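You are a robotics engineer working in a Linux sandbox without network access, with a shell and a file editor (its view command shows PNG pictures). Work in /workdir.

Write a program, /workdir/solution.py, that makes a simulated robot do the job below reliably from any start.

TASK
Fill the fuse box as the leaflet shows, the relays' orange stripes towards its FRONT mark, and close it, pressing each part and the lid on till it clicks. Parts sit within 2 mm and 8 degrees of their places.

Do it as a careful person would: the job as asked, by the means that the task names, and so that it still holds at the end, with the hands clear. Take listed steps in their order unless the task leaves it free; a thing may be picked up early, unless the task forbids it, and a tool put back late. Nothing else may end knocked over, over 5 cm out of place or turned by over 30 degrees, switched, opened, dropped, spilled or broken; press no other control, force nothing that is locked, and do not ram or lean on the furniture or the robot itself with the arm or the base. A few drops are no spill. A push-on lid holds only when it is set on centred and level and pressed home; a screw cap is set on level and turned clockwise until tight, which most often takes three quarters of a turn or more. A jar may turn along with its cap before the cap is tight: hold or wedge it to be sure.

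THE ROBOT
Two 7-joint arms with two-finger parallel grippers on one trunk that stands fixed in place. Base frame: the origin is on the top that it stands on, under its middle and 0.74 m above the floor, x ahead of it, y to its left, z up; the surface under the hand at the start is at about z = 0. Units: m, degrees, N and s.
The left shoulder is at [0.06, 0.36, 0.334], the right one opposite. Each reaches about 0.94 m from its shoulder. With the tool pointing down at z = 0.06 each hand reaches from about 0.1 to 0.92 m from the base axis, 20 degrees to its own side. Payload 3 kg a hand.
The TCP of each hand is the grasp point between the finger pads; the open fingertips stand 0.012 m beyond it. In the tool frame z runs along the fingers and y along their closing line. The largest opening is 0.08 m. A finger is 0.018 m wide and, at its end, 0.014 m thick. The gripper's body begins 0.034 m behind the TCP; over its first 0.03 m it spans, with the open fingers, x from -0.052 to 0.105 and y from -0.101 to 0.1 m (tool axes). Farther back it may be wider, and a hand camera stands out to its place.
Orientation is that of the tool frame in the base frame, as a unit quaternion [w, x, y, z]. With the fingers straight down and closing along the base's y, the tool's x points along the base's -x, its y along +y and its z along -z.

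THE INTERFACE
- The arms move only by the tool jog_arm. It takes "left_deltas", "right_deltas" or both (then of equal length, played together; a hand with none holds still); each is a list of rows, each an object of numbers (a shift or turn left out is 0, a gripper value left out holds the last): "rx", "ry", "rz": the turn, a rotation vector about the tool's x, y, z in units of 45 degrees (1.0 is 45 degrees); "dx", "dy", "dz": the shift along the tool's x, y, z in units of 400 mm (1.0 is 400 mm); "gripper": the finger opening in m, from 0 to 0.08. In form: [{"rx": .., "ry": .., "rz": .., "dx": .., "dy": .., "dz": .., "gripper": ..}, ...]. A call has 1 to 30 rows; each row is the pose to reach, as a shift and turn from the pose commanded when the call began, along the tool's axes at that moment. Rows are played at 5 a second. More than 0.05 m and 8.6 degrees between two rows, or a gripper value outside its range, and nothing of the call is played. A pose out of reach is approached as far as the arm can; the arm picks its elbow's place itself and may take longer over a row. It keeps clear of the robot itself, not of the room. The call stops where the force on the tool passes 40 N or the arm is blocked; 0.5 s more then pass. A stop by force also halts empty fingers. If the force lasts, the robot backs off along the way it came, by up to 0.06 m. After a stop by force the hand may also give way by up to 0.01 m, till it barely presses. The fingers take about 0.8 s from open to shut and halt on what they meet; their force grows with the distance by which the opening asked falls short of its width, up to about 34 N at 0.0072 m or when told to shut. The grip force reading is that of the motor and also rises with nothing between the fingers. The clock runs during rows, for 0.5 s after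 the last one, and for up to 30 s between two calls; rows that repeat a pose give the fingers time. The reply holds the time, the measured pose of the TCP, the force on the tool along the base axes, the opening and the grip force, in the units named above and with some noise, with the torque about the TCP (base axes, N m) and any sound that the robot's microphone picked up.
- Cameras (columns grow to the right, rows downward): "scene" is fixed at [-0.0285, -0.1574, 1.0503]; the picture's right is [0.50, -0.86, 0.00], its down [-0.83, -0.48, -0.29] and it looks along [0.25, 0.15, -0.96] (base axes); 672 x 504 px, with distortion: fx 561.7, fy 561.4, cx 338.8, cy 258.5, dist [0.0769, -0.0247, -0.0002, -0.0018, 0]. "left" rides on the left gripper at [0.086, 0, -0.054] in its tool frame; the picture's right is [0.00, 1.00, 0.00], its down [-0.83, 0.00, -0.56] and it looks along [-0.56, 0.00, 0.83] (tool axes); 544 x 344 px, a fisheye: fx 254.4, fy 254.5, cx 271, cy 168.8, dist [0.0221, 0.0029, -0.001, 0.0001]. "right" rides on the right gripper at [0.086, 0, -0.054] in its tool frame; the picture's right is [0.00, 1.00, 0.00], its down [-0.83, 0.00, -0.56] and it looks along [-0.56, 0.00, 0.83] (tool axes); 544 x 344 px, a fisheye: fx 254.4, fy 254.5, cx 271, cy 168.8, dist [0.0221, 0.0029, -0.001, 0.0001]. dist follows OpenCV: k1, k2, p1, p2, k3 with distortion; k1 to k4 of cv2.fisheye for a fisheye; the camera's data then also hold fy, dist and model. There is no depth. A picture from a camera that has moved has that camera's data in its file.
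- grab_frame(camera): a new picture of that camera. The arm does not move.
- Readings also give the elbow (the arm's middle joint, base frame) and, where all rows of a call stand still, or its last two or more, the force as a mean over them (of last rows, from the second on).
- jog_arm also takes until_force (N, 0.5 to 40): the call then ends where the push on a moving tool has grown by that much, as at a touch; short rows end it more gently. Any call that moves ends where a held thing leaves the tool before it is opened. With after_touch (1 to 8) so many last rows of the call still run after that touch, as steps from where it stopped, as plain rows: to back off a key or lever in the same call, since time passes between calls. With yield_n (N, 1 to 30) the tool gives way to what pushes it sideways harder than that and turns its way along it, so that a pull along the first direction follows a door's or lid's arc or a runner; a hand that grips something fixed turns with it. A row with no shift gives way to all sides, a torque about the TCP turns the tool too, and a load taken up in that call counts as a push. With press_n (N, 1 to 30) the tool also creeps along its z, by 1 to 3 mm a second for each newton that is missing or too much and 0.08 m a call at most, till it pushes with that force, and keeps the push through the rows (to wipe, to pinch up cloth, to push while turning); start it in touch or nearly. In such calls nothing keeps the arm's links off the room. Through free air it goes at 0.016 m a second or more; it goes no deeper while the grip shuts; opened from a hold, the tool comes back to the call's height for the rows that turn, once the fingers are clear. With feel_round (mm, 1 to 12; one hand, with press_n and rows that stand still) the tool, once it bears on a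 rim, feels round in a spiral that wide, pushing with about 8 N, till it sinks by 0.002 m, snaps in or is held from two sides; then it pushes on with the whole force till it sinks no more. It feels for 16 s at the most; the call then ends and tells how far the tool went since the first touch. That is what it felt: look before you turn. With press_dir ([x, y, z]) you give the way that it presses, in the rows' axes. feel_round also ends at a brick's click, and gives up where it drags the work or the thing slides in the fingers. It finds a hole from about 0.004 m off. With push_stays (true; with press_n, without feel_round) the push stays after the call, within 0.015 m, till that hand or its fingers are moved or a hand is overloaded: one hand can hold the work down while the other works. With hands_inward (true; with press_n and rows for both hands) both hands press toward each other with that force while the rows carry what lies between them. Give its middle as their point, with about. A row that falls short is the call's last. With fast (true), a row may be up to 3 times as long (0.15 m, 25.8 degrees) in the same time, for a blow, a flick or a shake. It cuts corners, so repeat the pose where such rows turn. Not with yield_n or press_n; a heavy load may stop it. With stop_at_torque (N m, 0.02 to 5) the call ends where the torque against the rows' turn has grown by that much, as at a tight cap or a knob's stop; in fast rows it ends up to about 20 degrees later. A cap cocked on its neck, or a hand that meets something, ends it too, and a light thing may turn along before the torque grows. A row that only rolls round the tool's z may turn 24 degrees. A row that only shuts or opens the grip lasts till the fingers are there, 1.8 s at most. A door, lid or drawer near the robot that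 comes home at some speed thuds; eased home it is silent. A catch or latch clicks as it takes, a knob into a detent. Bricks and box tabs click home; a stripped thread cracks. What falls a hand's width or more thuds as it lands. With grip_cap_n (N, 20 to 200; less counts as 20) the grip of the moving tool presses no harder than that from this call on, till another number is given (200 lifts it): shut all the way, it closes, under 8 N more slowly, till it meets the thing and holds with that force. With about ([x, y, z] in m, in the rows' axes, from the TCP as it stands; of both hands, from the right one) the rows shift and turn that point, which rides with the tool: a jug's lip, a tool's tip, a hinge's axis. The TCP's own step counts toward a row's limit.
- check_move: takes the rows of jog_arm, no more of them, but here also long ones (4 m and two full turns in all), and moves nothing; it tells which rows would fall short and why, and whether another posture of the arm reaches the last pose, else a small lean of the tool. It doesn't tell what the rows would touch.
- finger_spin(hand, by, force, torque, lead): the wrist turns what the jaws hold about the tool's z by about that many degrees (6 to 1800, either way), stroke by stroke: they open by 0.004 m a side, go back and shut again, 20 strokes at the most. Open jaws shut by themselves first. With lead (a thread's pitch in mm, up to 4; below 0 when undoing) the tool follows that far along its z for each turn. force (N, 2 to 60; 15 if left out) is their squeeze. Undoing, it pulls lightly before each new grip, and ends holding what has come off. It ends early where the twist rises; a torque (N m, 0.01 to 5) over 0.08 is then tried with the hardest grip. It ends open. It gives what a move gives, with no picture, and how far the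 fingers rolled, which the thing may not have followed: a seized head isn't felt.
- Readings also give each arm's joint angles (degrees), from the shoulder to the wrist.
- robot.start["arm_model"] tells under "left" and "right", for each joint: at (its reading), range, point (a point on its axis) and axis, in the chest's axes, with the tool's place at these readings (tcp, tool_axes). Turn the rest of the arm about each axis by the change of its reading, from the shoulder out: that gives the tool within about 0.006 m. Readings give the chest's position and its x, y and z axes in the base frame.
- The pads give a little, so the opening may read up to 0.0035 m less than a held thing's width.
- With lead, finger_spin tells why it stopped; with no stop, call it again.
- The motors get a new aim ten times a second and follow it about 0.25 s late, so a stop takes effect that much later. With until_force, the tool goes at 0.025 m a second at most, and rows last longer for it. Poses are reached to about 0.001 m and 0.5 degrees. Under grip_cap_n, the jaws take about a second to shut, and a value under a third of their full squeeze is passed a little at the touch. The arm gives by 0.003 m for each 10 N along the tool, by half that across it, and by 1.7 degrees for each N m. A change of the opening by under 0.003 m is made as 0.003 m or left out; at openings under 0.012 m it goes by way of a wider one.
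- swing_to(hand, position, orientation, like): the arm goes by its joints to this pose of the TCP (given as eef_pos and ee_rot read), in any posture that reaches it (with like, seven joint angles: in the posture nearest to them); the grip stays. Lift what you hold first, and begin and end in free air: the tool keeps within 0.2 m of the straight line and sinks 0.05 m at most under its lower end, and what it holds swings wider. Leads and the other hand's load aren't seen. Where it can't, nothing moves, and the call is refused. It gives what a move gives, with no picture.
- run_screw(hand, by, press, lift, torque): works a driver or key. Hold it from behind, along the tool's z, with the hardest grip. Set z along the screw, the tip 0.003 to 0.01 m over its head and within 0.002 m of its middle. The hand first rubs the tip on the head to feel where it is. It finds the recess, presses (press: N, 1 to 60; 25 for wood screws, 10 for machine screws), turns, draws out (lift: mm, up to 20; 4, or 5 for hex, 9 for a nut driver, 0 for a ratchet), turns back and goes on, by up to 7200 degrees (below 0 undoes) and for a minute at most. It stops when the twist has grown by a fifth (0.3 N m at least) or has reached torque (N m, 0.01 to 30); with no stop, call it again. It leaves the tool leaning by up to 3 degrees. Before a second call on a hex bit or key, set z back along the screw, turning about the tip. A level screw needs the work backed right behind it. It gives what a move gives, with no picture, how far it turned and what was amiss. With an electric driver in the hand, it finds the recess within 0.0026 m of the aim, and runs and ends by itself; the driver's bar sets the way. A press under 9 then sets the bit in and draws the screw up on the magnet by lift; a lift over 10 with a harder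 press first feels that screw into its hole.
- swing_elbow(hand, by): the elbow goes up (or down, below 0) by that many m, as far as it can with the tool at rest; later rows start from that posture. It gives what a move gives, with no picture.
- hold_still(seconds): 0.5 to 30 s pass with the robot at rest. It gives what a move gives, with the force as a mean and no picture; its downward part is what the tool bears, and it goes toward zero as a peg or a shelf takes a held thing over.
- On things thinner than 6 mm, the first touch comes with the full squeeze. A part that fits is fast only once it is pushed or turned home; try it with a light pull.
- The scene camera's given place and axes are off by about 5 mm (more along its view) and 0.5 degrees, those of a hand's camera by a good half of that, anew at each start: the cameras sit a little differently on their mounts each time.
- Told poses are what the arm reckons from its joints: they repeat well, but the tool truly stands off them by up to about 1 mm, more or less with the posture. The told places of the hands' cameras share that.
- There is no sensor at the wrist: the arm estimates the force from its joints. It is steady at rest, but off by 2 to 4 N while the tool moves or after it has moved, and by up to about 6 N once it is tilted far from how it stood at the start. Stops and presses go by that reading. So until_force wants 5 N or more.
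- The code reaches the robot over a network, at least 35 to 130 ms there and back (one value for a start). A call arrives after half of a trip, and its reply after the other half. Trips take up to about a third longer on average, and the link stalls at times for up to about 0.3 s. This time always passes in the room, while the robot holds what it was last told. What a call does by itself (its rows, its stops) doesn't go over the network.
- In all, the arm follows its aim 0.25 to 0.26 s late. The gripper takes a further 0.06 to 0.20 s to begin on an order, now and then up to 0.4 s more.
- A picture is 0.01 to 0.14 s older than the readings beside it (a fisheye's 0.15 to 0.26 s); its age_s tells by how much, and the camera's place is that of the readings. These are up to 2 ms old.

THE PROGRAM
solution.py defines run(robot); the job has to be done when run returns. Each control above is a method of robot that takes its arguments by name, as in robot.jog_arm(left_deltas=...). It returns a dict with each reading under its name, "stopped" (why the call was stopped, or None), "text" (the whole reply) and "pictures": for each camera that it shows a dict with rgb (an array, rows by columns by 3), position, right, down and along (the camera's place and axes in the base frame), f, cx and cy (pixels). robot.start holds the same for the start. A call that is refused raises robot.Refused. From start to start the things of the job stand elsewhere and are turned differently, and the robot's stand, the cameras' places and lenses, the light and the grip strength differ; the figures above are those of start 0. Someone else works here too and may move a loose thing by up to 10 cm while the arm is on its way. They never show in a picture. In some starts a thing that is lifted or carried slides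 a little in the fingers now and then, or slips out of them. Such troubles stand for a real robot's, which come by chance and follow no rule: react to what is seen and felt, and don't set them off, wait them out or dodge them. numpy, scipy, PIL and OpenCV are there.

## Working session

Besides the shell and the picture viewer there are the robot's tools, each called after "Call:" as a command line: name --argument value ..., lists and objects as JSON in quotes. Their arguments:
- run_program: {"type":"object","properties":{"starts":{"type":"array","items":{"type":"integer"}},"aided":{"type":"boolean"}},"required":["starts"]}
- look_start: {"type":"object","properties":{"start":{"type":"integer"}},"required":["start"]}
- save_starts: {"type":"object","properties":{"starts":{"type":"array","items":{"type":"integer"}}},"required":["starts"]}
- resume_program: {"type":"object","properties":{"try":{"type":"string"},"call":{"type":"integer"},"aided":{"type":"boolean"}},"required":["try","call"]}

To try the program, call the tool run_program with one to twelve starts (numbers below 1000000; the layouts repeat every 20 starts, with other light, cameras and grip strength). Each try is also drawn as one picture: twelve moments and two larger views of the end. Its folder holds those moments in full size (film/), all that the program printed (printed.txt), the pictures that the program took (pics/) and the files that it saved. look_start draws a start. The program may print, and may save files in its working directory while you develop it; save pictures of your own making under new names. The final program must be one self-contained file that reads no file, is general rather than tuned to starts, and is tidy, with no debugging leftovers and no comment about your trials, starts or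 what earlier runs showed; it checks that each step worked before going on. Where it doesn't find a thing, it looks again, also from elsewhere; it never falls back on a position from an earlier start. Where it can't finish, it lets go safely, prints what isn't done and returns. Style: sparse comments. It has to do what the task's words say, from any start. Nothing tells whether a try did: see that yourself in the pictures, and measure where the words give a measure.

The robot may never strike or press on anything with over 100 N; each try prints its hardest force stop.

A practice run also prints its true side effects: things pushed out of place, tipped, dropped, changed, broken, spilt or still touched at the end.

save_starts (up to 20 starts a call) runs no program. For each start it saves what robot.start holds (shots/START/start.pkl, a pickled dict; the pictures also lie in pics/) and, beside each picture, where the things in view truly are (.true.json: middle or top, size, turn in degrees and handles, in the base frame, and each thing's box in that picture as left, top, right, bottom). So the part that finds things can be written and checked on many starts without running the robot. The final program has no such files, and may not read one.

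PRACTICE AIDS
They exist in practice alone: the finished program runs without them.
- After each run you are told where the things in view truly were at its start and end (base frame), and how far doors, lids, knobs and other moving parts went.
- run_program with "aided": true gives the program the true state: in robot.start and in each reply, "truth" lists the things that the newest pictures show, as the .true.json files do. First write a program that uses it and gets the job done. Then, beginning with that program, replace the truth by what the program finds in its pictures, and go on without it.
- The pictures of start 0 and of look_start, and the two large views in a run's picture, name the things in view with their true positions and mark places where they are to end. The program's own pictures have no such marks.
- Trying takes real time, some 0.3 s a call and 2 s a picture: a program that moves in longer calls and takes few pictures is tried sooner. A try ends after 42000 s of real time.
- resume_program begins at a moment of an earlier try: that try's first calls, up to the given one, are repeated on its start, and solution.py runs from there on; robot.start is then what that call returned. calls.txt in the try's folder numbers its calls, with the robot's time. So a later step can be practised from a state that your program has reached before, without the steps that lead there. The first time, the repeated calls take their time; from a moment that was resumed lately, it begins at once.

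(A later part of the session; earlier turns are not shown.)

```bash
cd /workdir && cat src/a_kit.py src/b_view.py
```

```text
"""Fill the fuse box as its leaflet shows and close it. Lengths are in mm."""
import time
from contextlib import suppress
from dataclasses import dataclass, replace
from functools import cache, cached_property
from itertools import islice, product

import cv2
import numpy as np
from scipy.optimize import least_squares
from scipy.spatial.transform import Rotation


class Setback(Exception):
    """A step did not work and has to be tried again."""


class Slipped(Setback):
    """What was held has left the fingers."""


# ---------------------------------------------------------------- geometry

X, Y, Z = np.eye(3)


def turn(axis, degrees):
    return Rotation.from_rotvec(np.multiply(axis, degrees), degrees=True).as_matrix()


def turn_of(matrix):
    return Rotation.from_matrix(matrix).as_rotvec(degrees=True)


def norm(v):
    return np.linalg.norm(v, axis=-1)


def grid(*axes):
    return np.stack(np.meshgrid(*axes, indexing="ij"), -1).astype(float)


class Pose:
    def __init__(self, p=(0, 0, 0), R=np.eye(3)):
        self.p, self.R = np.array(p, float), R

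    def __matmul__(self, other):
        if isinstance(other, Pose):
            return Pose(self @ other.p, self.R @ other.R)
        return np.asarray(other) @ self.R.T + self.p

    def __add__(self, shift):
        return Pose(self.p + shift, self.R)

    @property
    def inv(self):
        return Pose(-self.p @ self.R, self.R.T)

    def nudged(self, v):
        """Shifted and turned by six numbers in its own axes."""
        return self @ Pose(v[:3], turn(v[3:6], 1))

    def towards(self, other, share):
        spin = turn(turn_of(self.R.T @ other.R), share)
        return Pose(self.p + share * (other.p - self.p), self.R @ spin)

    def gap(self, other):
        return norm(other.p - self.p), norm(turn_of(self.R.T @ other.R))


class Solid:
    """A cuboid. Without a colour it may look like anything."""

    def __init__(self, pose, size, colour=None):
        self.pose, self.half, self.colour = pose, np.array(size, float) / 2, colour

    @classmethod
    def between(cls, low, high, colour=None):
        return cls(Pose(np.add(low, high) / 2), np.abs(np.subtract(high, low)), colour)

    @classmethod
    def standing(cls, x, y, length, width, foot, top, colour=None):
        return cls(Pose((x, y, (foot + top) / 2)), (length, width, top - foot), colour)

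    def placed(self, frame, colour=None):
        return Solid(frame @ self.pose, 2 * self.half, colour or self.colour)

    def corners(self):
        return self.pose @ (grid(*[(-1, 1)] * 3).reshape(-1, 3) * self.half)

    def skin(self, spacing):
        counts = np.ceil(2 * self.half / spacing).astype(int) + 1
        unit = grid(*[np.linspace(-1, 1, n) for n in counts]).reshape(-1, 3)
        return self.pose @ (unit[np.abs(unit).max(1) == 1] * self.half)

    def dots(self, spacing):
        """Evenly scattered surface points, each with its normal and its share of the area."""
        rows = []
        for normal in np.r_[np.eye(3), -np.eye(3)]:
            area = 4 * self.half[normal == 0].prod()
            count = np.arange(max(1, round(area / spacing ** 2))) + 0.5
            unit = np.tile(normal, (len(count), 1))
            unit[:, normal == 0] = 2 * np.c_[count / len(count), count * 0.618034 % 1] - 1
            rows += [np.r_[self.pose @ (u * self.half), normal, area / len(count)] for u in unit]
        return np.array(rows)

    def distance(self, points):
        out = np.abs(self.pose.inv @ points) - self.half
        return norm(np.maximum(out, 0)) + np.minimum(out.max(-1), 0)

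    def entry(self, origin, rays):
        """How far each ray runs before it enters; inf where it misses."""
        start, way = self.pose.inv @ origin, rays @ self.pose.R + 1e-12
        a, b = (-self.half - start) / way, (self.half - start) / way
        near, far = np.minimum(a, b).max(-1), np.maximum(a, b).min(-1)
        return np.where((near < far) & (near > 0), near, np.inf)


def first_hit(solids, origin, rays):
    return np.min([s.entry(origin, rays) for s in solids] + [np.full(rays.shape[:-1], np.inf)], 0)


def clearance(solids, points, most=20):
    low, high = points.min(0) - most, points.max(0) + most
    near = [s for s in solids
            if np.all(np.abs(s.pose.p - (low + high) / 2)
                      < (high - low) / 2 + np.abs(s.pose.R) @ s.half)]
    return min([s.distance(points).min() for s in near] + [most])


# ---------------------------------------------------------------- the kit
# Kit frame: origin on the table under the box's middle, FRONT towards -x.

BOARD_TOP, BOX_TOP = 12, 50
BOX_SIZE = (121, 216)
LABEL_ROWS = (
    (18.8, (86.1, 42.2, -2.0, -37.6, -66.0, -93.9), (11, 9.5, 14.5, 9, 14, 11)),
    (-17.3, (86.5, 43.5, 0.6, -42.9, -86.0), (10, 10, 10, 10, 10)),
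    (-57.3, (94.5, 67.5, 40.9, 13.7, -13.5, -40.2, -67.9, -94.5), (10, 10, 7.5, 10, 10, 10, 11, 10)),
)
LABELS = np.array([(x, y, BOX_TOP) for x, ys, _ in LABEL_ROWS for y in ys])
LABEL_REACH = np.concatenate([row[2] for row in LABEL_ROWS])

BOARD = Solid.standing(79, -6.5, 313, 537, 0, BOARD_TOP, "board")
BOX = [Solid.standing(0, 0, 129, 223, BOARD_TOP, 43.5, "black"),
       Solid.standing(0, 0, *BOX_SIZE, 43.5, BOX_TOP, "black")]
FILLED_BOX = Solid.standing(0, 0, *BOX_SIZE, BOARD_TOP, 64)
HOLDERS = ([Solid.standing(x, 235, 37, 37, BOARD_TOP, 24.5, "white") for x in (-28, 42, 112)]
           + [Solid.standing(x, 168, 29, 26.5, BOARD_TOP, 24.5, "white") for x in (-28, 42, 112)]
           + [Solid.standing(x, y, 22.5, 24.5, BOARD_TOP, 17, "white")
              for x, y in ((127, -160), (127, -205), (127, -250), (177, -182), (177, -228))]
           + [Solid.standing(x, y, 28, 14, BOARD_TOP, 20.3, "white")
              for x in (-28, 47) for y in (-152, -188, -224, -260)])
LEAFLET = Solid(Pose((240, 0, 0), turn(Y, 30.5)) @ Pose((10, 0, 155)), (20, 430, 320))
ROOM = [Solid.between((-500, -900, -200), (500, 900, 0), "wood"),
        Solid.between((430, -900, 0), (630, 900, 900)),
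        Solid.between((-500, -815, 0), (500, -615, 900)), LEAFLET]


# ---------------------------------------------------------------- hands and cameras

DOWN = np.diag([-1.0, 1.0, -1.0])
TIP = 12.9
CAMERA = Pose((86, 0, -54.6), turn(Y, -34.24) @ turn(Z, 90))
PALM = [Solid.between((-33, -101, -140), (33, 101, -34)),
        Solid.between((-53, -32, -140), (106, 32, -34))]


def fingers(opening):
    inner = opening / 2
    return [Solid.between((-width, side * (inner + near), low), (width, side * (inner + far), high))
            for side in (-1, 1)
            for width, near, far, low, high in ((9, 0, 14, -8, TIP), (10.5, 3, 24, -20, -8),
                                                (10.5, 12, 34, -34, -20))]


class View:
    """A fisheye picture with the pose of the hand that took it."""

    def __init__(self, picture, tool, mount, opening):
        self.rgb, self.opening = picture["rgb"], opening
        self.focal = np.array([picture["f"], picture["fy"]])
        self.middle = np.array([picture["cx"], picture["cy"]])
        self.warp = np.r_[picture["dist"][::-1], 1]
        self.size = np.array(self.rgb.shape[1::-1])
        self.grey = self.rgb.astype(np.float32).mean(-1)
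        self.set_pose(tool, mount)

    def set_pose(self, tool, mount):
        self.tool, self.pose = tool, tool @ mount
        self.hand = [s.placed(tool, "grey") for s in fingers(self.opening) + PALM[:1]]

    @cached_property
    def toned(self):
        return np.sqrt(self.rgb.astype(np.float32) + 6)

    @property
    def all_pixels(self):
        return grid(*map(np.arange, self.size)).transpose(1, 0, 2)

    @cached_property
    def all_rays(self):
        return self.rays(self.all_pixels).astype(np.float32)

    def project(self, points, pose=None):
        q = (pose or self.pose).inv @ points
        radius = norm(q[..., :2]) + 1e-9
        angle = np.arctan2(radius, q[..., 2])
        scale = angle * np.polyval(self.warp, angle ** 2) / radius
        return q[..., :2] * scale[..., None] * self.focal + self.middle

    def rays(self, pixels):
        flat = (pixels - self.middle) / self.focal
        angle = bent = norm(flat) + 1e-9
        for _ in range(5):
            angle = bent / np.polyval(self.warp, angle ** 2)
        return np.concatenate([flat * (np.sin(angle) / bent)[..., None],
                               np.cos(angle)[..., None]], -1) @ self.pose.R.T

    def covers(self, pixels):
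        inside = np.all((pixels > 3) & (pixels < self.size - 4), -1)
        return inside & (norm((pixels - self.middle) / self.focal) < 1.04)

    def sees(self, points, solids=()):
        rays = points - self.pose.p
        free = first_hit(self.hand + list(solids), self.pose.p, rays / norm(rays)[..., None])
        return self.covers(self.project(points)) & (free > norm(rays) - 1)


def sample(image, pixels, method=cv2.INTER_LINEAR):
    flat = pixels.reshape(len(pixels), -1, 2).astype(np.float32)
    values = cv2.remap(image, flat[..., 0], flat[..., 1], method)
    return values.reshape(pixels.shape[:-1] + image.shape[2:])


# ---------------------------------------------------------------- finding the box

def find_box(view):
    """Rough pose of the kit: a dark rectangle with the white labels on it."""
    step = 1.5
    plan = grid(np.arange(0, 620, step), np.arange(-400, 400, step), [BOX_TOP])[:, :, 0]
    seen = view.sees(plan)
    image = np.log(sample(view.grey, view.project(plan)) + 10)
    image = np.where(seen, image - np.median(image[seen]), 0).astype(np.float32)
    cells = grid(*[np.arange(-96, 97) * step] * 2)
    outside = (np.abs(cells) - np.divide(BOX_SIZE, 2)).max(-1)
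    text = np.any([np.all(np.abs(cells - label[:2]) < (3.5, reach - 1), -1)
                   for label, reach in zip(LABELS, LABEL_REACH)], 0)
    blank, around = (outside < 0) & ~text, (outside > 8) & (outside < 20)
    pattern = (text / text.sum() + 0.5 * around / around.sum()
               - 1.5 * blank / blank.sum()).astype(np.float32)

    def match(yaw):
        turned = cv2.warpAffine(pattern, cv2.getRotationMatrix2D((96, 96), yaw, 1), pattern.shape)
        score = cv2.filter2D(image, -1, turned, borderType=cv2.BORDER_CONSTANT)
        return score.max(), yaw, plan.reshape(-1, 3)[score.argmax()] * (1, 1, 0)

    rough = max(map(match, range(-180, 180, 5)), key=lambda m: m[0])[1]
    _, yaw, place = max(map(match, rough + np.arange(-3, 3.1, 0.5)), key=lambda m: m[0])
    return Pose(place, turn(Z, yaw))


def read_labels(view, kit, solids=()):
    """Indices and pixel centres of the socket labels that are in plain sight."""
    found = []
    for index, (centre, reach) in enumerate(zip(LABELS, LABEL_REACH)):
        patch = grid(np.linspace(-6.3, 6.3, 43), np.linspace(-reach - 0.6, reach + 0.6, 75), [0])[:, :, 0]
        if not view.sees(kit @ (centre + patch[::21, ::37]), solids).all():
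            continue
        for _ in range(5):
            grey = sample(view.grey, view.project(kit @ (centre + patch)))
            dark, bright = np.percentile(grey, (35, 98))
            ink = np.clip(grey - dark - 0.15 * (bright - dark), 0, None) + 1e-6
            peak = cv2.dilate(cv2.GaussianBlur(grey, (0, 0), 1).max(0)[None], np.ones((1, 17)))
            ink /= np.maximum(cv2.GaussianBlur(peak, (0, 0), 5) - dark, 10)
            centre = centre + np.tensordot(ink, patch, 2) / ink.sum()
        if bright > dark + 25 and np.percentile(grey[[0, -1]], 95) < dark + 0.35 * (bright - dark):
            found.append((index, view.project(kit @ centre)))
    return np.array([f[0] for f in found], int), np.reshape([f[1] for f in found], (-1, 2))


def fit_labels(view, kit, solids=(), leeway=(3, 3, 0.3, 0.05, 0.05, 1)):
    """The kit's pose as this one view has it, and how many labels agree."""
    start, move = kit, np.zeros(6)
    for _ in range(3):
        index, pixels = read_labels(view, kit, solids)

        def misses(v):
            off = view.project(start.nudged(v) @ LABELS[index]) - pixels
            return np.r_[off.ravel() / 0.2, v / leeway]

        move = least_squares(misses, move, loss="soft_l1").x
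        kit = start.nudged(move)
    return kit, int(np.sum(norm(view.project(kit @ LABELS[index]) - pixels) < 0.8))


def fit_mount(views, kit, mount):
    """Camera mount and kit pose from several views of the labels; the kit's height is known."""
    loose = (8, 8, 8, 2, 2, 1)
    readings = []
    for view in views:
        seen, count = fit_labels(view, kit, leeway=loose)
        if count >= 6:
            index, pixels = read_labels(view, seen)
            good = norm(view.project(seen @ LABELS[index]) - pixels) < 0.8
            readings.append((view, index[good], pixels[good]))
    if len(readings) < 3:
        raise Setback("too few views show the box's labels")

    def unpack(v):
        return kit.nudged([v[0], v[1], 0, 0, 0, v[2]]), mount.nudged(v[3:9])

    def misses(v):
        box, camera = unpack(v)
        out = [v[3:6] / 5, v[6:9] / 0.6]
        for (view, index, pixels), slop in zip(readings, v[9:].reshape(-1, 6)):
            off = view.project(box @ LABELS[index], view.tool.nudged(slop) @ camera) - pixels
            out += [off.ravel() / 0.15, slop[:3] / 0.3, slop[3:] / 0.05]
        return np.concatenate(out)

    return unpack(least_squares(misses, np.zeros(9 + 6 * len(readings))).x)
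```

```bash
cd /workdir && cat src/c_parts.py
```

```text
# ---------------------------------------------------------------- colours

# Hue in degrees, least and most saturation.
TINTS = {"neutral": (90, 0, 0.02), "board": (172, 0.06, 0.09), "wood": (68, 0.07, 0.1),
         "pink": (10, 0.11, 0.3), "red": (34, 0.2, 1), "amber": (57, 0.16, 1),
         "yellow": (81, 0.19, 1), "green": (160, 0.19, 1), "blue": (249, 0.14, 1)}
LIGHT = ("neutral", "grey", "white", "label")
AMBER = ("amber", "orange", "brown", "brass")
LOOKALIKES = {**dict.fromkeys(LIGHT, LIGHT + ("black",)), **dict.fromkeys(AMBER, AMBER)}


def colour_maps(rgb, on_board):
    """For each colour, how much each pixel speaks for it, from -1 to 1."""
    def gap(chroma, name):
        hue, least, most = TINTS[name]
        turned = chroma * np.complex64(np.exp(-1j * np.radians(hue)))
        return np.abs(turned - np.clip(turned.real, least, most)) + (on_board & (name == "wood"))

    smooth = cv2.GaussianBlur(rgb.astype(np.float32), (0, 0), 0.7) + 4
    red, green, blue = np.moveaxis(smooth, -1, 0)
    chroma = 0.707 * (red - green) + 0.408j * (red + green - 2 * blue)
    total, value = smooth.sum(-1), smooth.max(-1)
    board, wood = (gap(chroma / total, name) < 0.03 for name in ("board", "wood"))
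    ground = np.float32((board | wood) & (value > 0.5 * np.median(value))) + 1e-6
    lit = ground * value / (1 + 0.4 * wood)
    light = (cv2.blur(lit, (71, 71)) + 0.05 * lit.sum() / ground.sum()) / (cv2.blur(ground, (71, 71)) + 0.05)
    # Glare adds white but takes no colour away, so bright pixels are not scaled down.
    chroma /= np.where(on_board, np.minimum(total, 2.8 * light), total)
    gaps = {name: gap(chroma, name) for name in TINTS}
    best, second = np.partition(list(gaps.values()), 1, axis=0)[:2]
    maps = {name: np.tanh((np.where(g > best, best, second) - g) / 0.025) for name, g in gaps.items()}

    def brighter(share):
        return np.tanh(np.log(value / light / share) / 0.25)

    maps["black"] = np.maximum(np.minimum(maps["neutral"], -brighter(0.7)),
                               np.minimum(np.maximum(maps["neutral"], maps["board"]), -brighter(0.35)))
    maps["grey"] = maps["white"] = np.minimum(maps["neutral"], brighter(0.45))
    maps["brown"] = np.minimum(maps["amber"], -brighter(1.4))
    maps["orange"] = np.minimum(maps["amber"], brighter(0.8))
    maps["label"] = np.maximum(maps["neutral"], np.minimum(maps["board"], 0))
    maps["brass"] = np.maximum(np.maximum(maps["amber"], maps["yellow"]), 0)
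    return {name: m.astype(np.float32) for name, m in maps.items()}


class Sight:
    """A view together with the known things that hide parts in it or look like them."""

    def __init__(self, view, things):
        self.view, self.maps = view, {}
        self.depth = np.full(view.grey.shape, 2000, np.float32)
        self.shows = np.full(view.grey.shape, -1)
        self.things = list(things) + view.hand
        rays = view.all_rays
        for index, solid in enumerate(self.things):
            way, radius = solid.pose.p - view.pose.p, norm(solid.half)
            cone = np.sqrt(way @ way - radius ** 2) if way @ way > radius ** 2 else -np.inf
            near = np.nonzero(rays @ way > cone)
            depth = solid.entry(view.pose.p, rays[near])
            front = depth < self.depth[near]
            near = near[0][front], near[1][front]
            self.depth[near], self.shows[near] = depth[front], index
        self.depth[~view.covers(view.all_pixels)] = 0
        on_board = self.showing(lambda colour: colour not in ("wood", None))
        self.colours = colour_maps(view.rgb, cv2.erode(on_board, np.ones((5, 5))) > 0)

    def showing(self, test):
        return np.array([test(thing.colour) for thing in self.things] + [False], np.uint8)[self.shows]

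    def evidence(self, colour):
        """Where a known thing explains the colour, it says nothing for a part."""
        if colour not in self.maps:
            alike = self.showing(lambda other: other is None or other in LOOKALIKES.get(colour, [colour]))
            self.maps[colour] = np.minimum(self.colours[colour], 1 - cv2.dilate(alike, np.ones((3, 3))))
        return self.maps[colour]

    def look_up(self, points):
        pixels = self.view.project(points).astype(np.float32)
        depth = cv2.remap(self.depth, pixels[..., 0], pixels[..., 1], cv2.INTER_NEAREST)
        return pixels, norm(points - self.view.pose.p) < depth + 1.5


# ---------------------------------------------------------------- the parts
# Part frame: origin in the middle of the top face, z out of it, a relay's stripe towards -x.

class Kind:
    """A shape: body, pins and the mark on its top; bite is how deep the fingers take it."""

    def __init__(self, name, size, bite, mark, pins=()):
        self.name, self.size, self.bite = name, np.array(size, float), bite
        self.body = Solid.standing(0, 0, *size[:2], -size[2], 0)
        self.pins = [Solid.standing(x, 0, length, width, -size[2] - depth, -size[2], colour)
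                     for x, length, width, depth, colour in pins]
        self.corners = np.concatenate([solid.corners() for solid in [self.body] + self.pins])
        self.height = -self.corners[:, 2].min()
        self.mark = Solid.standing(mark[0], 0, *mark[1:3], -0.01, 0.01, mark[3])
        self.keyed = mark[0] != 0
        body, mark = self.body.dots(np.cbrt(self.size.prod()) / 8), self.mark.dots(1.2)
        self.skins = [(None, body[self.mark.distance(body[:, :3]) > 0.5])]
        if self.mark.colour:
            self.skins.append((self.mark.colour, mark[mark[:, 5] > 0] * (1, 1, 1, 1, 1, 1, 2)))
        self.skins += [(pin.colour, pin.dots(pin.half[0] / 3)) for pin in self.pins]


CUBE = Kind("cube relay", (28, 28, 25), 9, (-11.3, 3.4, 25, "amber"), [(0, 20, 20, 11, "brass")])
MICRO = Kind("micro relay", (22, 15, 25), 9, (-8.3, 3, 11.5, "amber"), [(0, 16, 10, 11, "brass")])
CARTRIDGE = Kind("cartridge fuse", (12, 14, 22), 8, (0, 7.5, 11.5, "label"))
BLADE = Kind("blade fuse", (19, 5, 12), 6, (0, 6, 4, None), [(x, 5.2, 0.8, 7, "neutral") for x in (-4.6, 4.6)])
# The lid's handle is its body; the clear shell says nothing in a picture.
LID = Kind("lid", (14, 56, 15), 10.5, (0, 1, 1, None), [(0, 129, 223, 25, "white")])
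LID.skins = LID.skins[:1]


class Part:
    """A part, the place of its top when it is home, and where it was last seen, both in the kit's frame."""

    def __init__(self, kind, colour, place):
        self.kind, self.colour, self.place = kind, colour, Pose(place)
        self.name, self.pose, self.home = f"{colour} {kind.name}", None, False

    def solids(self, pose):
        return [self.kind.body.placed(pose, self.colour)] + [pin.placed(pose) for pin in self.kind.pins]

    def rate(self, p, R, sights, thin=1, marks=True):
        return agreement(self.kind, self.colour, p, R, sights, thin, marks)[0]

    def quality(self, pose, sights):
        """From -1 to 1, how well the pictures bear out this pose."""
        score, area = agreement(self.kind, self.colour, pose.p[None], pose.R[None], sights)
        return score[0] / (area[0] + 150)

    def snap(self, pose, sights, leeway):
        kind = self.kind
        marked = [kind.mark] * bool(kind.mark.colour) + kind.pins * (not kind.keyed)
        return snap([kind.body] + marked, pose, sights, leeway)

    def fit(self, pose, sights, floors, spread, thin=1, marks=True):
        def rate(p, R):
            corners = self.kind.corners @ R.transpose(0, 2, 1) + p[:, None]
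            sunk = floor_under(corners.mean(1), floors) - corners[..., 2].min(1)
            return self.rate(p, R, sights, thin, marks) - 40 * np.maximum(sunk, 0) ** 2

        return climb(rate, pose, spread, self.kind.body.pose.p)


def leaflet_steps():
    """The leaflet's plan, step by step; each row runs from the left to the right."""
    def row(kind, colours, x, ys, top):
        return [Part(kind, colour, (x, y, top)) for colour, y in zip(colours.split(), ys)]

    return [row(CUBE, "black grey black", 41.5, (86.2, 42.2, -1.8), 63),
            row(MICRO, "blue white blue", 41.5, (-37.8, -65.8, -93.8), 63),
            row(CARTRIDGE, "green pink yellow blue red", 0.4, (86.4, 43.2, 0, -43.2, -86.4), 63),
            row(BLADE, "red blue orange yellow", -37.5, (94.5, 67.5, 40.5, 13.5), 58),
            row(BLADE, "red green brown blue", -37.5, (-13.5, -40.5, -67.5, -94.5), 58),
            row(LID, "black", 0, [0], 83.5)]


def agreement(kind, colour, p, R, sights, thin=1, marks=True):
    """For many poses: the picture area for the part less that against it, and their sum."""
    score, area = np.zeros((2, len(p)))
    for sight in sights:
        eye = np.einsum("bi,bij->bj", sight.view.pose.p - p, R)
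        for shade, dots in kind.skins[:None if marks else 1]:
            dots = dots[::thin]
            rays = eye[:, None] - dots[:, :3]
            reach = norm(rays)
            weight = np.maximum((rays * dots[:, 3:6]).sum(-1), 0) * dots[:, 6] * thin * 250 ** 2 / reach ** 3
            if shade and dots[0, 2] < -1:
                weight *= np.isinf(kind.body.entry(dots[:, :3], rays))
            pixels, visible = sight.look_up(dots[:, :3] @ R.transpose(0, 2, 1) + p[:, None])
            weight *= visible
            evidence = weight * sample(sight.evidence(shade or colour), pixels)
            score += evidence.sum(1)
            area += np.abs(evidence).sum(1)
    return score, area


def climb(rate, pose, spread, centre, rounds=7):
    """Random search for the best-rated pose near a given one."""
    rng, mean, spread = np.random.default_rng(0), np.zeros(6), np.array(spread, float)
    for _ in range(rounds):
        moves = mean + spread * rng.normal(size=(70, 6))
        moves[0] = mean
        R = turn(moves[:, 3:], 1) @ pose.R
        p = pose @ centre + moves[:, :3] - R @ centre
        scores = rate(p, R)
        elite = moves[np.argsort(-scores)[:10]]
        mean, spread = elite.mean(0), 0.45 * spread + 0.55 * elite.std(0)
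    best = scores.argmax()
    return scores[best], Pose(p[best], R[best])


def outline(body, view):
    """Points on the visible edges of a cuboid, in its own frame, and the edges' directions."""
    eye, points, ways = body.pose.inv @ view.pose.p, [np.zeros((0, 3))], [np.zeros((0, 3))]
    for way in np.eye(3):
        for corner in grid(*[(0,) if along else (-1, 1) for along in way]).reshape(-1, 3):
            if np.any(eye * corner > body.half) and (body.half[2] > 0.1 or corner[2] > 0):
                ends = view.project(body.pose @ ((corner + [way, -way]) * body.half))
                count = int(min(norm(ends[0] - ends[1]) / 5, 12))
                shares = (np.arange(count) + 0.5) / max(count, 1) * 1.7 - 0.85
                points.append((corner + shares[:, None] * way) * body.half)
                ways.append(np.tile(way, (count, 1)))
    return np.concatenate(points), np.concatenate(ways)


def find_edges(view, points, ways, reach):
    """The nearest strong edge across each point: its pixel, its normal and its weight."""
    pixels = view.project(points)
    along = view.project(points + 0.1 * ways) - pixels
    along /= norm(along)[:, None]
    across, steps = along[:, ::-1] * (1, -1), np.arange(-reach - 1, reach + 1.01, 0.25)
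    strip = (pixels[:, None, None] + steps[:, None, None] * across[:, None, None]
             + np.arange(-2, 3)[:, None] * along[:, None, None])
    profile = sample(view.toned, strip, cv2.INTER_CUBIC).mean(2)
    slope, steps = norm(profile[:, 6:] - profile[:, :-6]), steps[4:-4]
    before, here, after = slope[:, :-2], slope[:, 1:-1], slope[:, 2:]
    strength = (here > before) * (here >= after) * here * np.exp(-(steps / reach) ** 2)
    shifts = steps + 0.125 * (before - after) / np.minimum(before - 2 * here + after, -1e-6)
    shift = np.clip(shifts[np.arange(len(points)), strength.argmax(1)], -reach, reach)
    return pixels + shift[:, None] * across, across, np.minimum(strength.max(1), 1)


def snap(solids, pose, sights, leeway):
    """Refine a pose by laying the edges of its cuboids on those in the pictures."""
    move = np.zeros(6)
    for reach in (3, 2, 1.5):
        edges, now = [], pose.nudged(move)
        for sight, solid in product(sights, solids):
            points, ways = outline(solid.placed(now), sight.view)
            if len(points):
                points = solid.pose @ points
                visible = sight.look_up((now @ points)[None])[1][0]
                if solid is not solids[0]:
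                    rays = now.inv @ sight.view.pose.p - points
                    visible &= np.isinf(solids[0].entry(points + 0.002 * rays, rays))
                pixels, across, weight = find_edges(sight.view, now @ points, ways @ now.R.T, reach)
                edges.append((sight.view, points, pixels, across * (weight * visible)[:, None]))

        def misses(v):
            at = pose.nudged(v)
            return np.concatenate([((view.project(at @ points) - pixels) * across).sum(1)
                                   for view, points, pixels, across in edges])

        for _ in range(4):
            off = misses(move)
            slopes = np.array([misses(move + 0.01 * step) - off for step in np.eye(6)]) / 0.01
            trust, stiff = 1 / (0.25 + (2 * off / reach) ** 2), 1 / np.square(leeway)
            move -= np.linalg.solve(slopes * trust @ slopes.T + np.diag(stiff), slopes * trust @ off + stiff * move)
    return pose.nudged(move)


# ---------------------------------------------------------------- searching

def floor_under(points, floors):
    """The height of the highest of the level solids under each point."""
    tops = [np.where(np.all(np.abs(s.pose.inv @ points)[..., :2] < s.half[:2], -1), s.pose.p[2] + s.half[2], 0)
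            for s in floors]
    return np.max(tops, 0)


def laid_flat(kind, pose, floors):
    """The nearest pose in which the part lies flat on the floor under it."""
    up, middle = pose.R[2], pose @ kind.body.pose.p
    axis = np.sign(up) * (np.abs(up) == np.abs(up).max())
    R = Rotation.align_vectors([Z], [pose.R @ axis])[0].as_matrix() @ pose.R
    flat = Pose(middle - R @ kind.body.pose.p, R)
    return flat + Z * (floor_under(middle, floors) - (flat @ kind.corners)[:, 2].min())


def likely_spots(part, sights, floors, middle, reach):
    """Where several pictures agree on the part's colour."""
    plan = middle * (1, 1, 0) + grid(*[np.arange(-r, r + 1, 2) for r in reach], [0])[:, :, 0]
    plan[..., 2] = floor_under(plan, floors)
    kind, layers = part.kind, []
    for height in (kind.size.min() / 2, kind.height - kind.size[2] / 2):
        total, count = np.zeros((2,) + plan.shape[:2])
        for sight in sights:
            pixels, visible = sight.look_up(plan + height * Z)
            total += visible * sample(sight.evidence(part.colour), pixels)
            count += visible
        layers.append(cv2.GaussianBlur(np.maximum(total / (count + 1), 0), (0, 0), kind.size.mean() / 8))
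    votes, spots = np.max(layers, 0), []
    while len(spots) < 3 and votes.max() > 0.1:
        spots.append(plan.reshape(-1, 3)[votes.argmax()])
        votes[norm(plan[..., :2] - spots[-1][:2]) < kind.size.max()] = 0
    return spots


def nearest(sights, point, count=6):
    seeing = [sight for sight in sights if sight.view.sees(point[None])[0]]
    return sorted(seeing, key=lambda sight: norm(sight.view.pose.p - point))[:count]


def resting_poses(part, sights, floors, spot):
    """Scored poses of the part at rest near a spot, the best first: the shape decides, then the marks."""
    kind, found = part.kind, []
    offsets = np.arange(-2, 3) * kind.size.max() / 7
    trials = grid(offsets, offsets, [0, 5], np.arange(0, 180, 15)).reshape(-1, 4)
    for attitude in (np.eye(3), turn(X, 180), turn(X, 90), turn(Y, 90)):
        R = turn(trials[:, 3:] * Z, 1) @ attitude
        p = (spot + trials[:, :3] - R @ kind.body.pose.p) * (1, 1, 0)
        p[:, 2] = floor_under(p + R @ kind.body.pose.p, floors) + trials[:, 2] - (kind.corners @ attitude[2]).min()
        best = part.rate(p, R, sights, 6, marks=False).argmax()
        found.append(part.fit(Pose(p[best], R[best]), sights, floors, (2, 2, 1.5, 3, 3, 7), 3, marks=False))
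    return lookalikes(part, max(found, key=lambda f: f[0])[1], sights, floors)


def lookalikes(part, pose, sights, floors):
    """Scored poses that fill about the same space as this one, the best first."""
    kind, centre, found = part.kind, part.kind.body.pose, []
    for R in Rotation.create_group("O").as_matrix().round():
        twin = not kind.keyed and R[:, 0] @ (4, 2, 1) < 0
        if not twin and np.abs(np.abs(R) @ kind.size - kind.size).max() < 3.5:
            found.append(pose @ centre @ Pose(R=R) @ centre.inv)
    scores = part.rate(np.array([f.p for f in found]), np.array([f.R for f in found]), sights)
    found = [part.fit(found[i], sights, floors, (1, 1, 1, 2, 2, 2), 2) for i in np.argsort(-scores)[:4]]
    return sorted(found, key=lambda f: -f[0])
```

```bash
cd /workdir && cat src/d_arm.py src/e_job.py
```

```text
# ---------------------------------------------------------------- the arms

GIVE, SPRAWL = 0.33, 0.1  # mm per newton that a pressing hand yields upwards, and away from its shoulder


class Chain:
    """Kinematics of one arm, for many poses at once."""
    REST = np.radians([0, -10, 0, 135, 0, 55, 0])
    MARGIN = np.radians([[25, 20, 25, 45, 25, 45, 35], [25, 20, 25, 16, 25, 25, 35]])

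    def __init__(self, start, side):
        model = start["arm_model"][side]
        chest = Pose(np.multiply(start["chest position"], 1000), np.transpose(start["chest axes"]))
        self.zero, self.limits = np.radians(model["at"]), np.radians(model["range"]).T
        self.points = chest @ np.multiply(model["point"], 1000)
        self.axes = np.array(model["axis"]) @ chest.R.T
        self.tool = told_pose(start, side)

    def forward(self, q):
        R, t = np.tile(np.eye(3), (len(q), 1, 1)), np.zeros((len(q), 3))
        points, axes = [], []
        for point, axis, angle in zip(self.points, self.axes, (q - self.zero).T):
            points.append(R @ point + t)
            axes.append(R @ axis)
            R = R @ Rotation.from_rotvec(angle[:, None] * axis).as_matrix()
            t = points[-1] - R @ point
        return R @ self.tool.p + t, R @ self.tool.R, np.stack(points, 1), np.stack(axes, 1)

    def crowding(self, q):
        low, high = self.limits[0] + self.MARGIN[0], self.limits[1] - self.MARGIN[1]
        return np.minimum(q - low, 0) / self.MARGIN[0] + np.maximum(q - high, 0) / self.MARGIN[1]

    def solve(self, poses):
        """Elbow-up joint angles for each pose and their strain, inf where out of reach."""
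        p, R = np.array([g.p for g in poses]), np.array([g.R for g in poses])
        q = np.tile(self.REST, (len(poses), 1))
        wrist = p - 200 * R[:, :, 2] - self.points[0]
        q[:, 0] = np.arctan2(wrist[:, 1], wrist[:, 0]) * self.axes[0, 2]
        rest = self.forward(q)[1].transpose(0, 2, 1) @ R
        q[:, 6] = (np.arctan2(rest[:, 1, 0] - rest[:, 0, 1], rest[:, 0, 0] + rest[:, 1, 1])
                   * (self.axes[6] @ self.tool.R[:, 2]))
        roll = self.limits[:, 6].mean()
        for count in range(45):
            at, facing, points, axes = self.forward(q)
            spin = Rotation.from_matrix(R @ facing.transpose(0, 2, 1)).as_rotvec()
            error = np.c_[p - at, 300 * spin][..., None]
            J = np.concatenate([np.cross(axes, at[:, None] - points), 300 * axes], 2)
            inverse = J @ np.linalg.inv(J.transpose(0, 2, 1) @ J + 100 * np.eye(6))
            ease = (-0.25 * self.crowding(q) - 0.3 * q * (0, 0, 1, 0, 0.2, 0, 0))[..., None] * (count < 38)
            step = (ease + inverse @ (error - J.transpose(0, 2, 1) @ ease))[..., 0]
            q += step / np.maximum(np.abs(step).max(1, keepdims=True) / 0.35, 1)
            q[:, :6] = np.clip(q[:, :6], *self.limits[:, :6])
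            q[:, 6] = (q[:, 6] - roll + np.pi) % (2 * np.pi) + roll - np.pi
        crowding = np.abs(self.crowding(q))
        strain = (crowding ** 2).sum(1) + 0.3 * q[:, 2] ** 2
        return q, np.where((norm(error[..., 0]) < 1) & (crowding.max(1) < 0.8), strain, np.inf)


def told_pose(reading, side):
    w, *xyz = reading[side + "_ee_rot"]
    return Pose(np.multiply(reading[side + "_eef_pos"], 1000), Rotation.from_quat([*xyz, w]).as_matrix())


class Link:
    """The robot with its newest readings and the clicks heard so far."""

    def __init__(self, robot):
        self.robot, self.reading, self.clicks = robot, robot.start, 0

    def call(self, name, **arguments):
        try:
            reply = getattr(self.robot, name)(**arguments)
        except self.robot.Refused as refusal:
            raise Setback(f"{name} was refused: {refusal}") from None
        if "left_eef_pos" in reply:
            self.reading = reply
        heard = [line for line in reply["text"].splitlines() if line.startswith("heard")]
        self.clicks += any("snap" in line or "click" in line for line in heard)
        if "left the tool" in (reply.get("stopped") or ""):
            raise Slipped("a part slipped out of the fingers")
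        return reply


class Arm:
    """One arm. Its poses are in the common frame: the told pose plus a calibrated bias."""

    def __init__(self, link, side):
        self.link, self.side = link, side
        self.chain = Chain(link.reading, side)
        self.bias, self.mount = np.zeros(3), CAMERA
        self.aim = self.pose
        self.home = Pose((430, self.chain.points[0, 1], 520), DOWN)

    def read(self, name):
        return np.array(self.link.reading[f"{self.side}_{name}"])

    @property
    def pose(self):
        return told_pose(self.link.reading, self.side) + self.bias

    @property
    def opening(self):
        return 1000 * float(self.read("gripper_width"))

    @property
    def force(self):
        return self.read("wrist_force")

    def shift_bias(self, shift):
        self.bias, self.aim = self.bias + shift, self.aim + shift

    def rows(self, poses, grip=None):
        rows = []
        for pose, opening in zip(poses, np.broadcast_to(grip, len(poses))):
            step = self.aim.inv @ pose
            values = np.r_[step.p / 400, turn_of(step.R) / 45].tolist()
            rows.append(dict(zip(("dx", "dy", "dz", "rx", "ry", "rz"), values)))
            if opening is not None:
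                rows[-1]["gripper"] = float(np.clip(opening, 0, 80)) / 1000
        return rows

    def play(self, poses, grip=None, **options):
        """Play one row for each pose; tells whether the call was stopped."""
        reply = self.link.call("jog_arm", **{self.side + "_deltas": self.rows(poses, grip)}, **options)
        off, skew = self.pose.gap(poses[-1])
        adrift = (off > 2.2 or skew > 1.2) and norm(self.force) < 5
        self.aim = self.pose if reply["stopped"] or adrift else poses[-1]
        return bool(reply["stopped"])

    def line(self, goal, pace, start=None):
        start = start or self.aim
        length, angle = start.gap(goal)
        count = int(max(length / pace, angle / 7)) + 1
        shares = np.linspace(0, 1, count + 1)[1:]
        if length > 40 or angle > 15:
            shares = np.r_[0.3 / count, np.linspace(0, 1, count + 2)[1:-1], 1 - 0.2 / count, 1]
        return [start.towards(goal, share) for share in shares]

    def move(self, goal, pace=35, grip=None):
        """Go straight through free air."""
        for _ in range(2):
            poses = self.line(goal, pace) + [goal]
            for first in range(0, len(poses), 30):
                if self.play(poses[first:first + 30], grip):
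                    raise Setback(f"the {self.side} hand was stopped on its way")
            off, skew = self.pose.gap(goal)
            if off < 2.2 and skew < 1.2:
                return
        if off > 4 or skew > 2:
            raise Setback(f"the {self.side} hand fell short")

    def swing(self, goal, q):
        x, y, z, w = Rotation.from_matrix(goal.R).as_quat().tolist()
        self.link.call("swing_to", hand=self.side, position=((goal.p - self.bias) / 1000).tolist(),
                       orientation=[w, x, y, z], like=np.degrees(q).tolist())
        self.aim = goal if self.pose.gap(goal)[0] < 2.2 else self.pose

    def grip(self, opening):
        self.play([self.aim] * 2, opening)

    def touch(self, goal, force=5):
        """Creep towards a pose; tells whether something was met."""
        return self.play(self.line(goal, max(1.5, self.aim.gap(goal)[0] / 25)), until_force=force)

    def press(self, poses, force):
        """Push straight down with a force while following the poses in the plane."""
        outwards = (self.aim.p - self.chain.points[0]) * (1, 1, 0)
        lean = -SPRAWL * max(force - 4, 0) * outwards / norm(outwards)
        poses = [pose + lean + (self.aim.p - pose.p) * Z for pose in poses]
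        self.link.call("jog_arm", **{self.side + "_deltas": self.rows(poses)},
                       press_n=force, press_dir=(-Z @ self.aim.R).tolist())
        self.aim = poses[-1] + (self.pose.p - poses[-1].p - GIVE * force) * Z

    def wiggle(self, spot, force, radius, twist=0):
        """Press while going round in a small circle."""
        circle = [Pose(spot.p + radius * turn(Z, angle) @ X, turn(Z, twist * np.sin(angle / 35)) @ spot.R)
                  for angle in range(0, 540, 45)]
        self.press(circle + [spot] * 3, force)

    def look(self):
        time.sleep(0.4)  # the picture lags behind the readings
        picture = self.link.call("grab_frame", camera=self.side)["pictures"][self.side]
        axes = Rotation.from_matrix(np.transpose([picture[k] for k in ("right", "down", "along")]))
        return View(picture, Pose(self.pose.p, axes.as_matrix() @ CAMERA.R.T), self.mount, self.opening)


# ---------------------------------------------------------------- moving about

CRUISE = 76
ROBOT = [Solid.standing(45, 0, 100, 100, 0, 900)] + [
    Solid.standing(x, y, *block) for y in (-360, 360)
    for x, *block in ((20, 230, 90, 0, 220), (10, 205, 170, 0, 220), (60, 180, 240, 220, 420))]


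@cache
def hand_points(opening):
    return np.concatenate([s.skin(3) for s in fingers(opening)] + [s.skin(14) for s in PALM])


class Bench:
    """Both arms at the kit: calibration, and travel that keeps clear of what stands there."""

    def __init__(self, robot):
        self.link = Link(robot)
        self.arms = [Arm(self.link, side) for side in ("right", "left")]
        self.kit, self.room, self.parts = None, [], []

    def other(self, arm):
        return self.arms[arm is self.arms[0]]

    def fixtures(self):
        return [s.placed(self.kit) for s in [BOARD] + BOX + HOLDERS] if self.kit else []

    def obstacles(self, but=None, gone=()):
        parts = [part for part in self.parts if part.pose and part not in (but, *gone)]
        return sum([part.solids(self.kit @ part.pose) for part in parts], self.fixtures() + self.room + ROBOT)

    def elbow_room(self, arm, q):
        elbows = arm.chain.forward(q)[2][:, 2]
        return np.all([wall.distance(elbows) > 100 for wall in self.room], 0)

    def ease(self, arm, poses):
        """Joint angles and strain for each pose; the strain is inf where the arm can't take it."""
        q, strain = arm.chain.solve(poses)
        return q, np.where(self.elbow_room(arm, q), strain, np.inf)

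    def upright(self, x, y, z, yaw):
        return self.kit @ Pose((x, y, z), turn(Z, yaw) @ DOWN)

    def travel(self, arm, goal, load=(), grip=None):
        """Go up, across and down; by the joints where a straight line would wind the arm up."""
        points = np.concatenate([hand_points(round(max(arm.opening, grip or 0)))] + [s.skin(4) for s in load])
        solids = self.obstacles()
        now = np.radians(arm.read("joint angles"))

        def raised(pose, floor):
            return pose + max(0, floor - (pose @ points)[:, 2].min()) * Z

        def clear(poses, q):
            return (self.elbow_room(arm, q).all()
                    and all(clearance(solids, pose @ points) > 4 for pose in poses))

        shares = np.linspace(0, 1, 12)
        for floor in (CRUISE, CRUISE + 50, CRUISE + 110):
            start, end = raised(arm.aim, floor), raised(goal, floor)
            path = [start.towards(end, share) for share in shares]
            q, strain = arm.chain.solve(path)
            smooth = np.abs(np.diff(np.r_[[now], q], axis=0)).max() < 0.6
            if smooth and strain.max() < max(strain[0], strain[-1]) + 0.5 and clear(path[1:], q[1:]):
                swing = False
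                break
            q = now + shares[2:, None] * (q[-1] - now)
            p, R, _, _ = arm.chain.forward(q)
            if floor > CRUISE and np.isfinite(strain[-1]) and clear(map(Pose, p, R), q):
                swing = True
                break
        else:
            raise Setback(f"no free way for the {arm.side} hand")
        if arm.aim.gap(start)[0] > 1:
            arm.move(start)
        if swing:
            arm.swing(end, q[-1])
        arm.move(end, grip=grip)
        if end.gap(goal)[0] > 1:
            arm.move(goal)

    def take_turn(self, arm):
        idle = self.other(arm)
        if idle.pose.gap(idle.home)[0] > 10:
            self.travel(idle, idle.home)

    def look_from(self, arm, pose, grip=80):
        self.take_turn(arm)
        self.travel(arm, pose, grip=grip)
        return arm.look()

    def strain(self, arm, poses, opening=80):
        """How awkward each pose is for this arm; inf where it is out of reach or blocked."""
        solids, points = self.obstacles(), hand_points(opening)
        return np.array([s if np.isfinite(s) and clearance(solids, pose @ points) > 6 else np.inf
                         for s, pose in zip(self.ease(arm, poses)[1], poses)])

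    def easiest(self, poses):
        """For each pose the arm that takes it with the least strain, or None."""
        strain = np.array([self.strain(arm, poses) for arm in self.arms])
        return [self.arms[s.argmin()] if s.min() < 1 else None for s in strain.T]

    def register(self):
        """Find the box, then calibrate each hand's height and camera on it."""
        for arm in self.arms:
            arm.move(arm.aim + (400 - arm.aim.p[2]) * Z)
            arm.move(arm.home)
        scout = self.arms[0]
        for x, y in ((360, 0), (400, -140), (400, 140), (470, 0)):
            view = self.look_from(scout, Pose((x, y, 260), turn(Y, 25) @ DOWN))
            kit, count = fit_labels(view, find_box(view), leeway=(8, 8, 8, 1, 1, 2))
            if count >= 8:
                break
        else:
            raise Setback("the fuse box is not in sight")
        self.kit = Pose(kit.p * (1, 1, 0), turn(Z, turn_of(kit.R)[2]))
        self.room = [s.placed(self.kit) for s in ROOM]
        for arm in self.arms:
            self.calibrate(arm, first=arm is scout)

    def calibrate(self, arm, first):
        away = -np.sign(arm.home.p[1])
        self.take_turn(arm)
        spots = [self.upright(0, y * away, BOX_TOP + TIP, yaw * away) for y in (21, 65) for yaw in (0, 45, 90)]
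        spot = spots[np.argmin(self.strain(arm, [spot + 14 * Z for spot in spots], 0).round(1))]
        self.travel(arm, spot + 14 * Z, grip=0)
        if not arm.touch(spot + -10 * Z) or arm.pose.gap(spot)[0] > 9:
            raise Setback("the box's top is not where it was seen")
        arm.shift_bias((spot.p - arm.pose.p) * Z)
        views = []
        for yaw, z in ((0, 135), (45, 165), (90, 145), (165, 135), (-70, 150)):
            poses = [self.upright(x, y * away, z, yaw * away) for x in (0, 25) for y in (0, 40, -40)]
            strain = self.strain(arm, poses).round(1)
            if strain.min() < 1.5:
                views.append(self.look_from(arm, poses[strain.argmin()]))
        kit, arm.mount = fit_mount(views, self.kit, CAMERA)
        if first:
            self.kit = kit
        arm.shift_bias(self.kit.p - kit.p)
```

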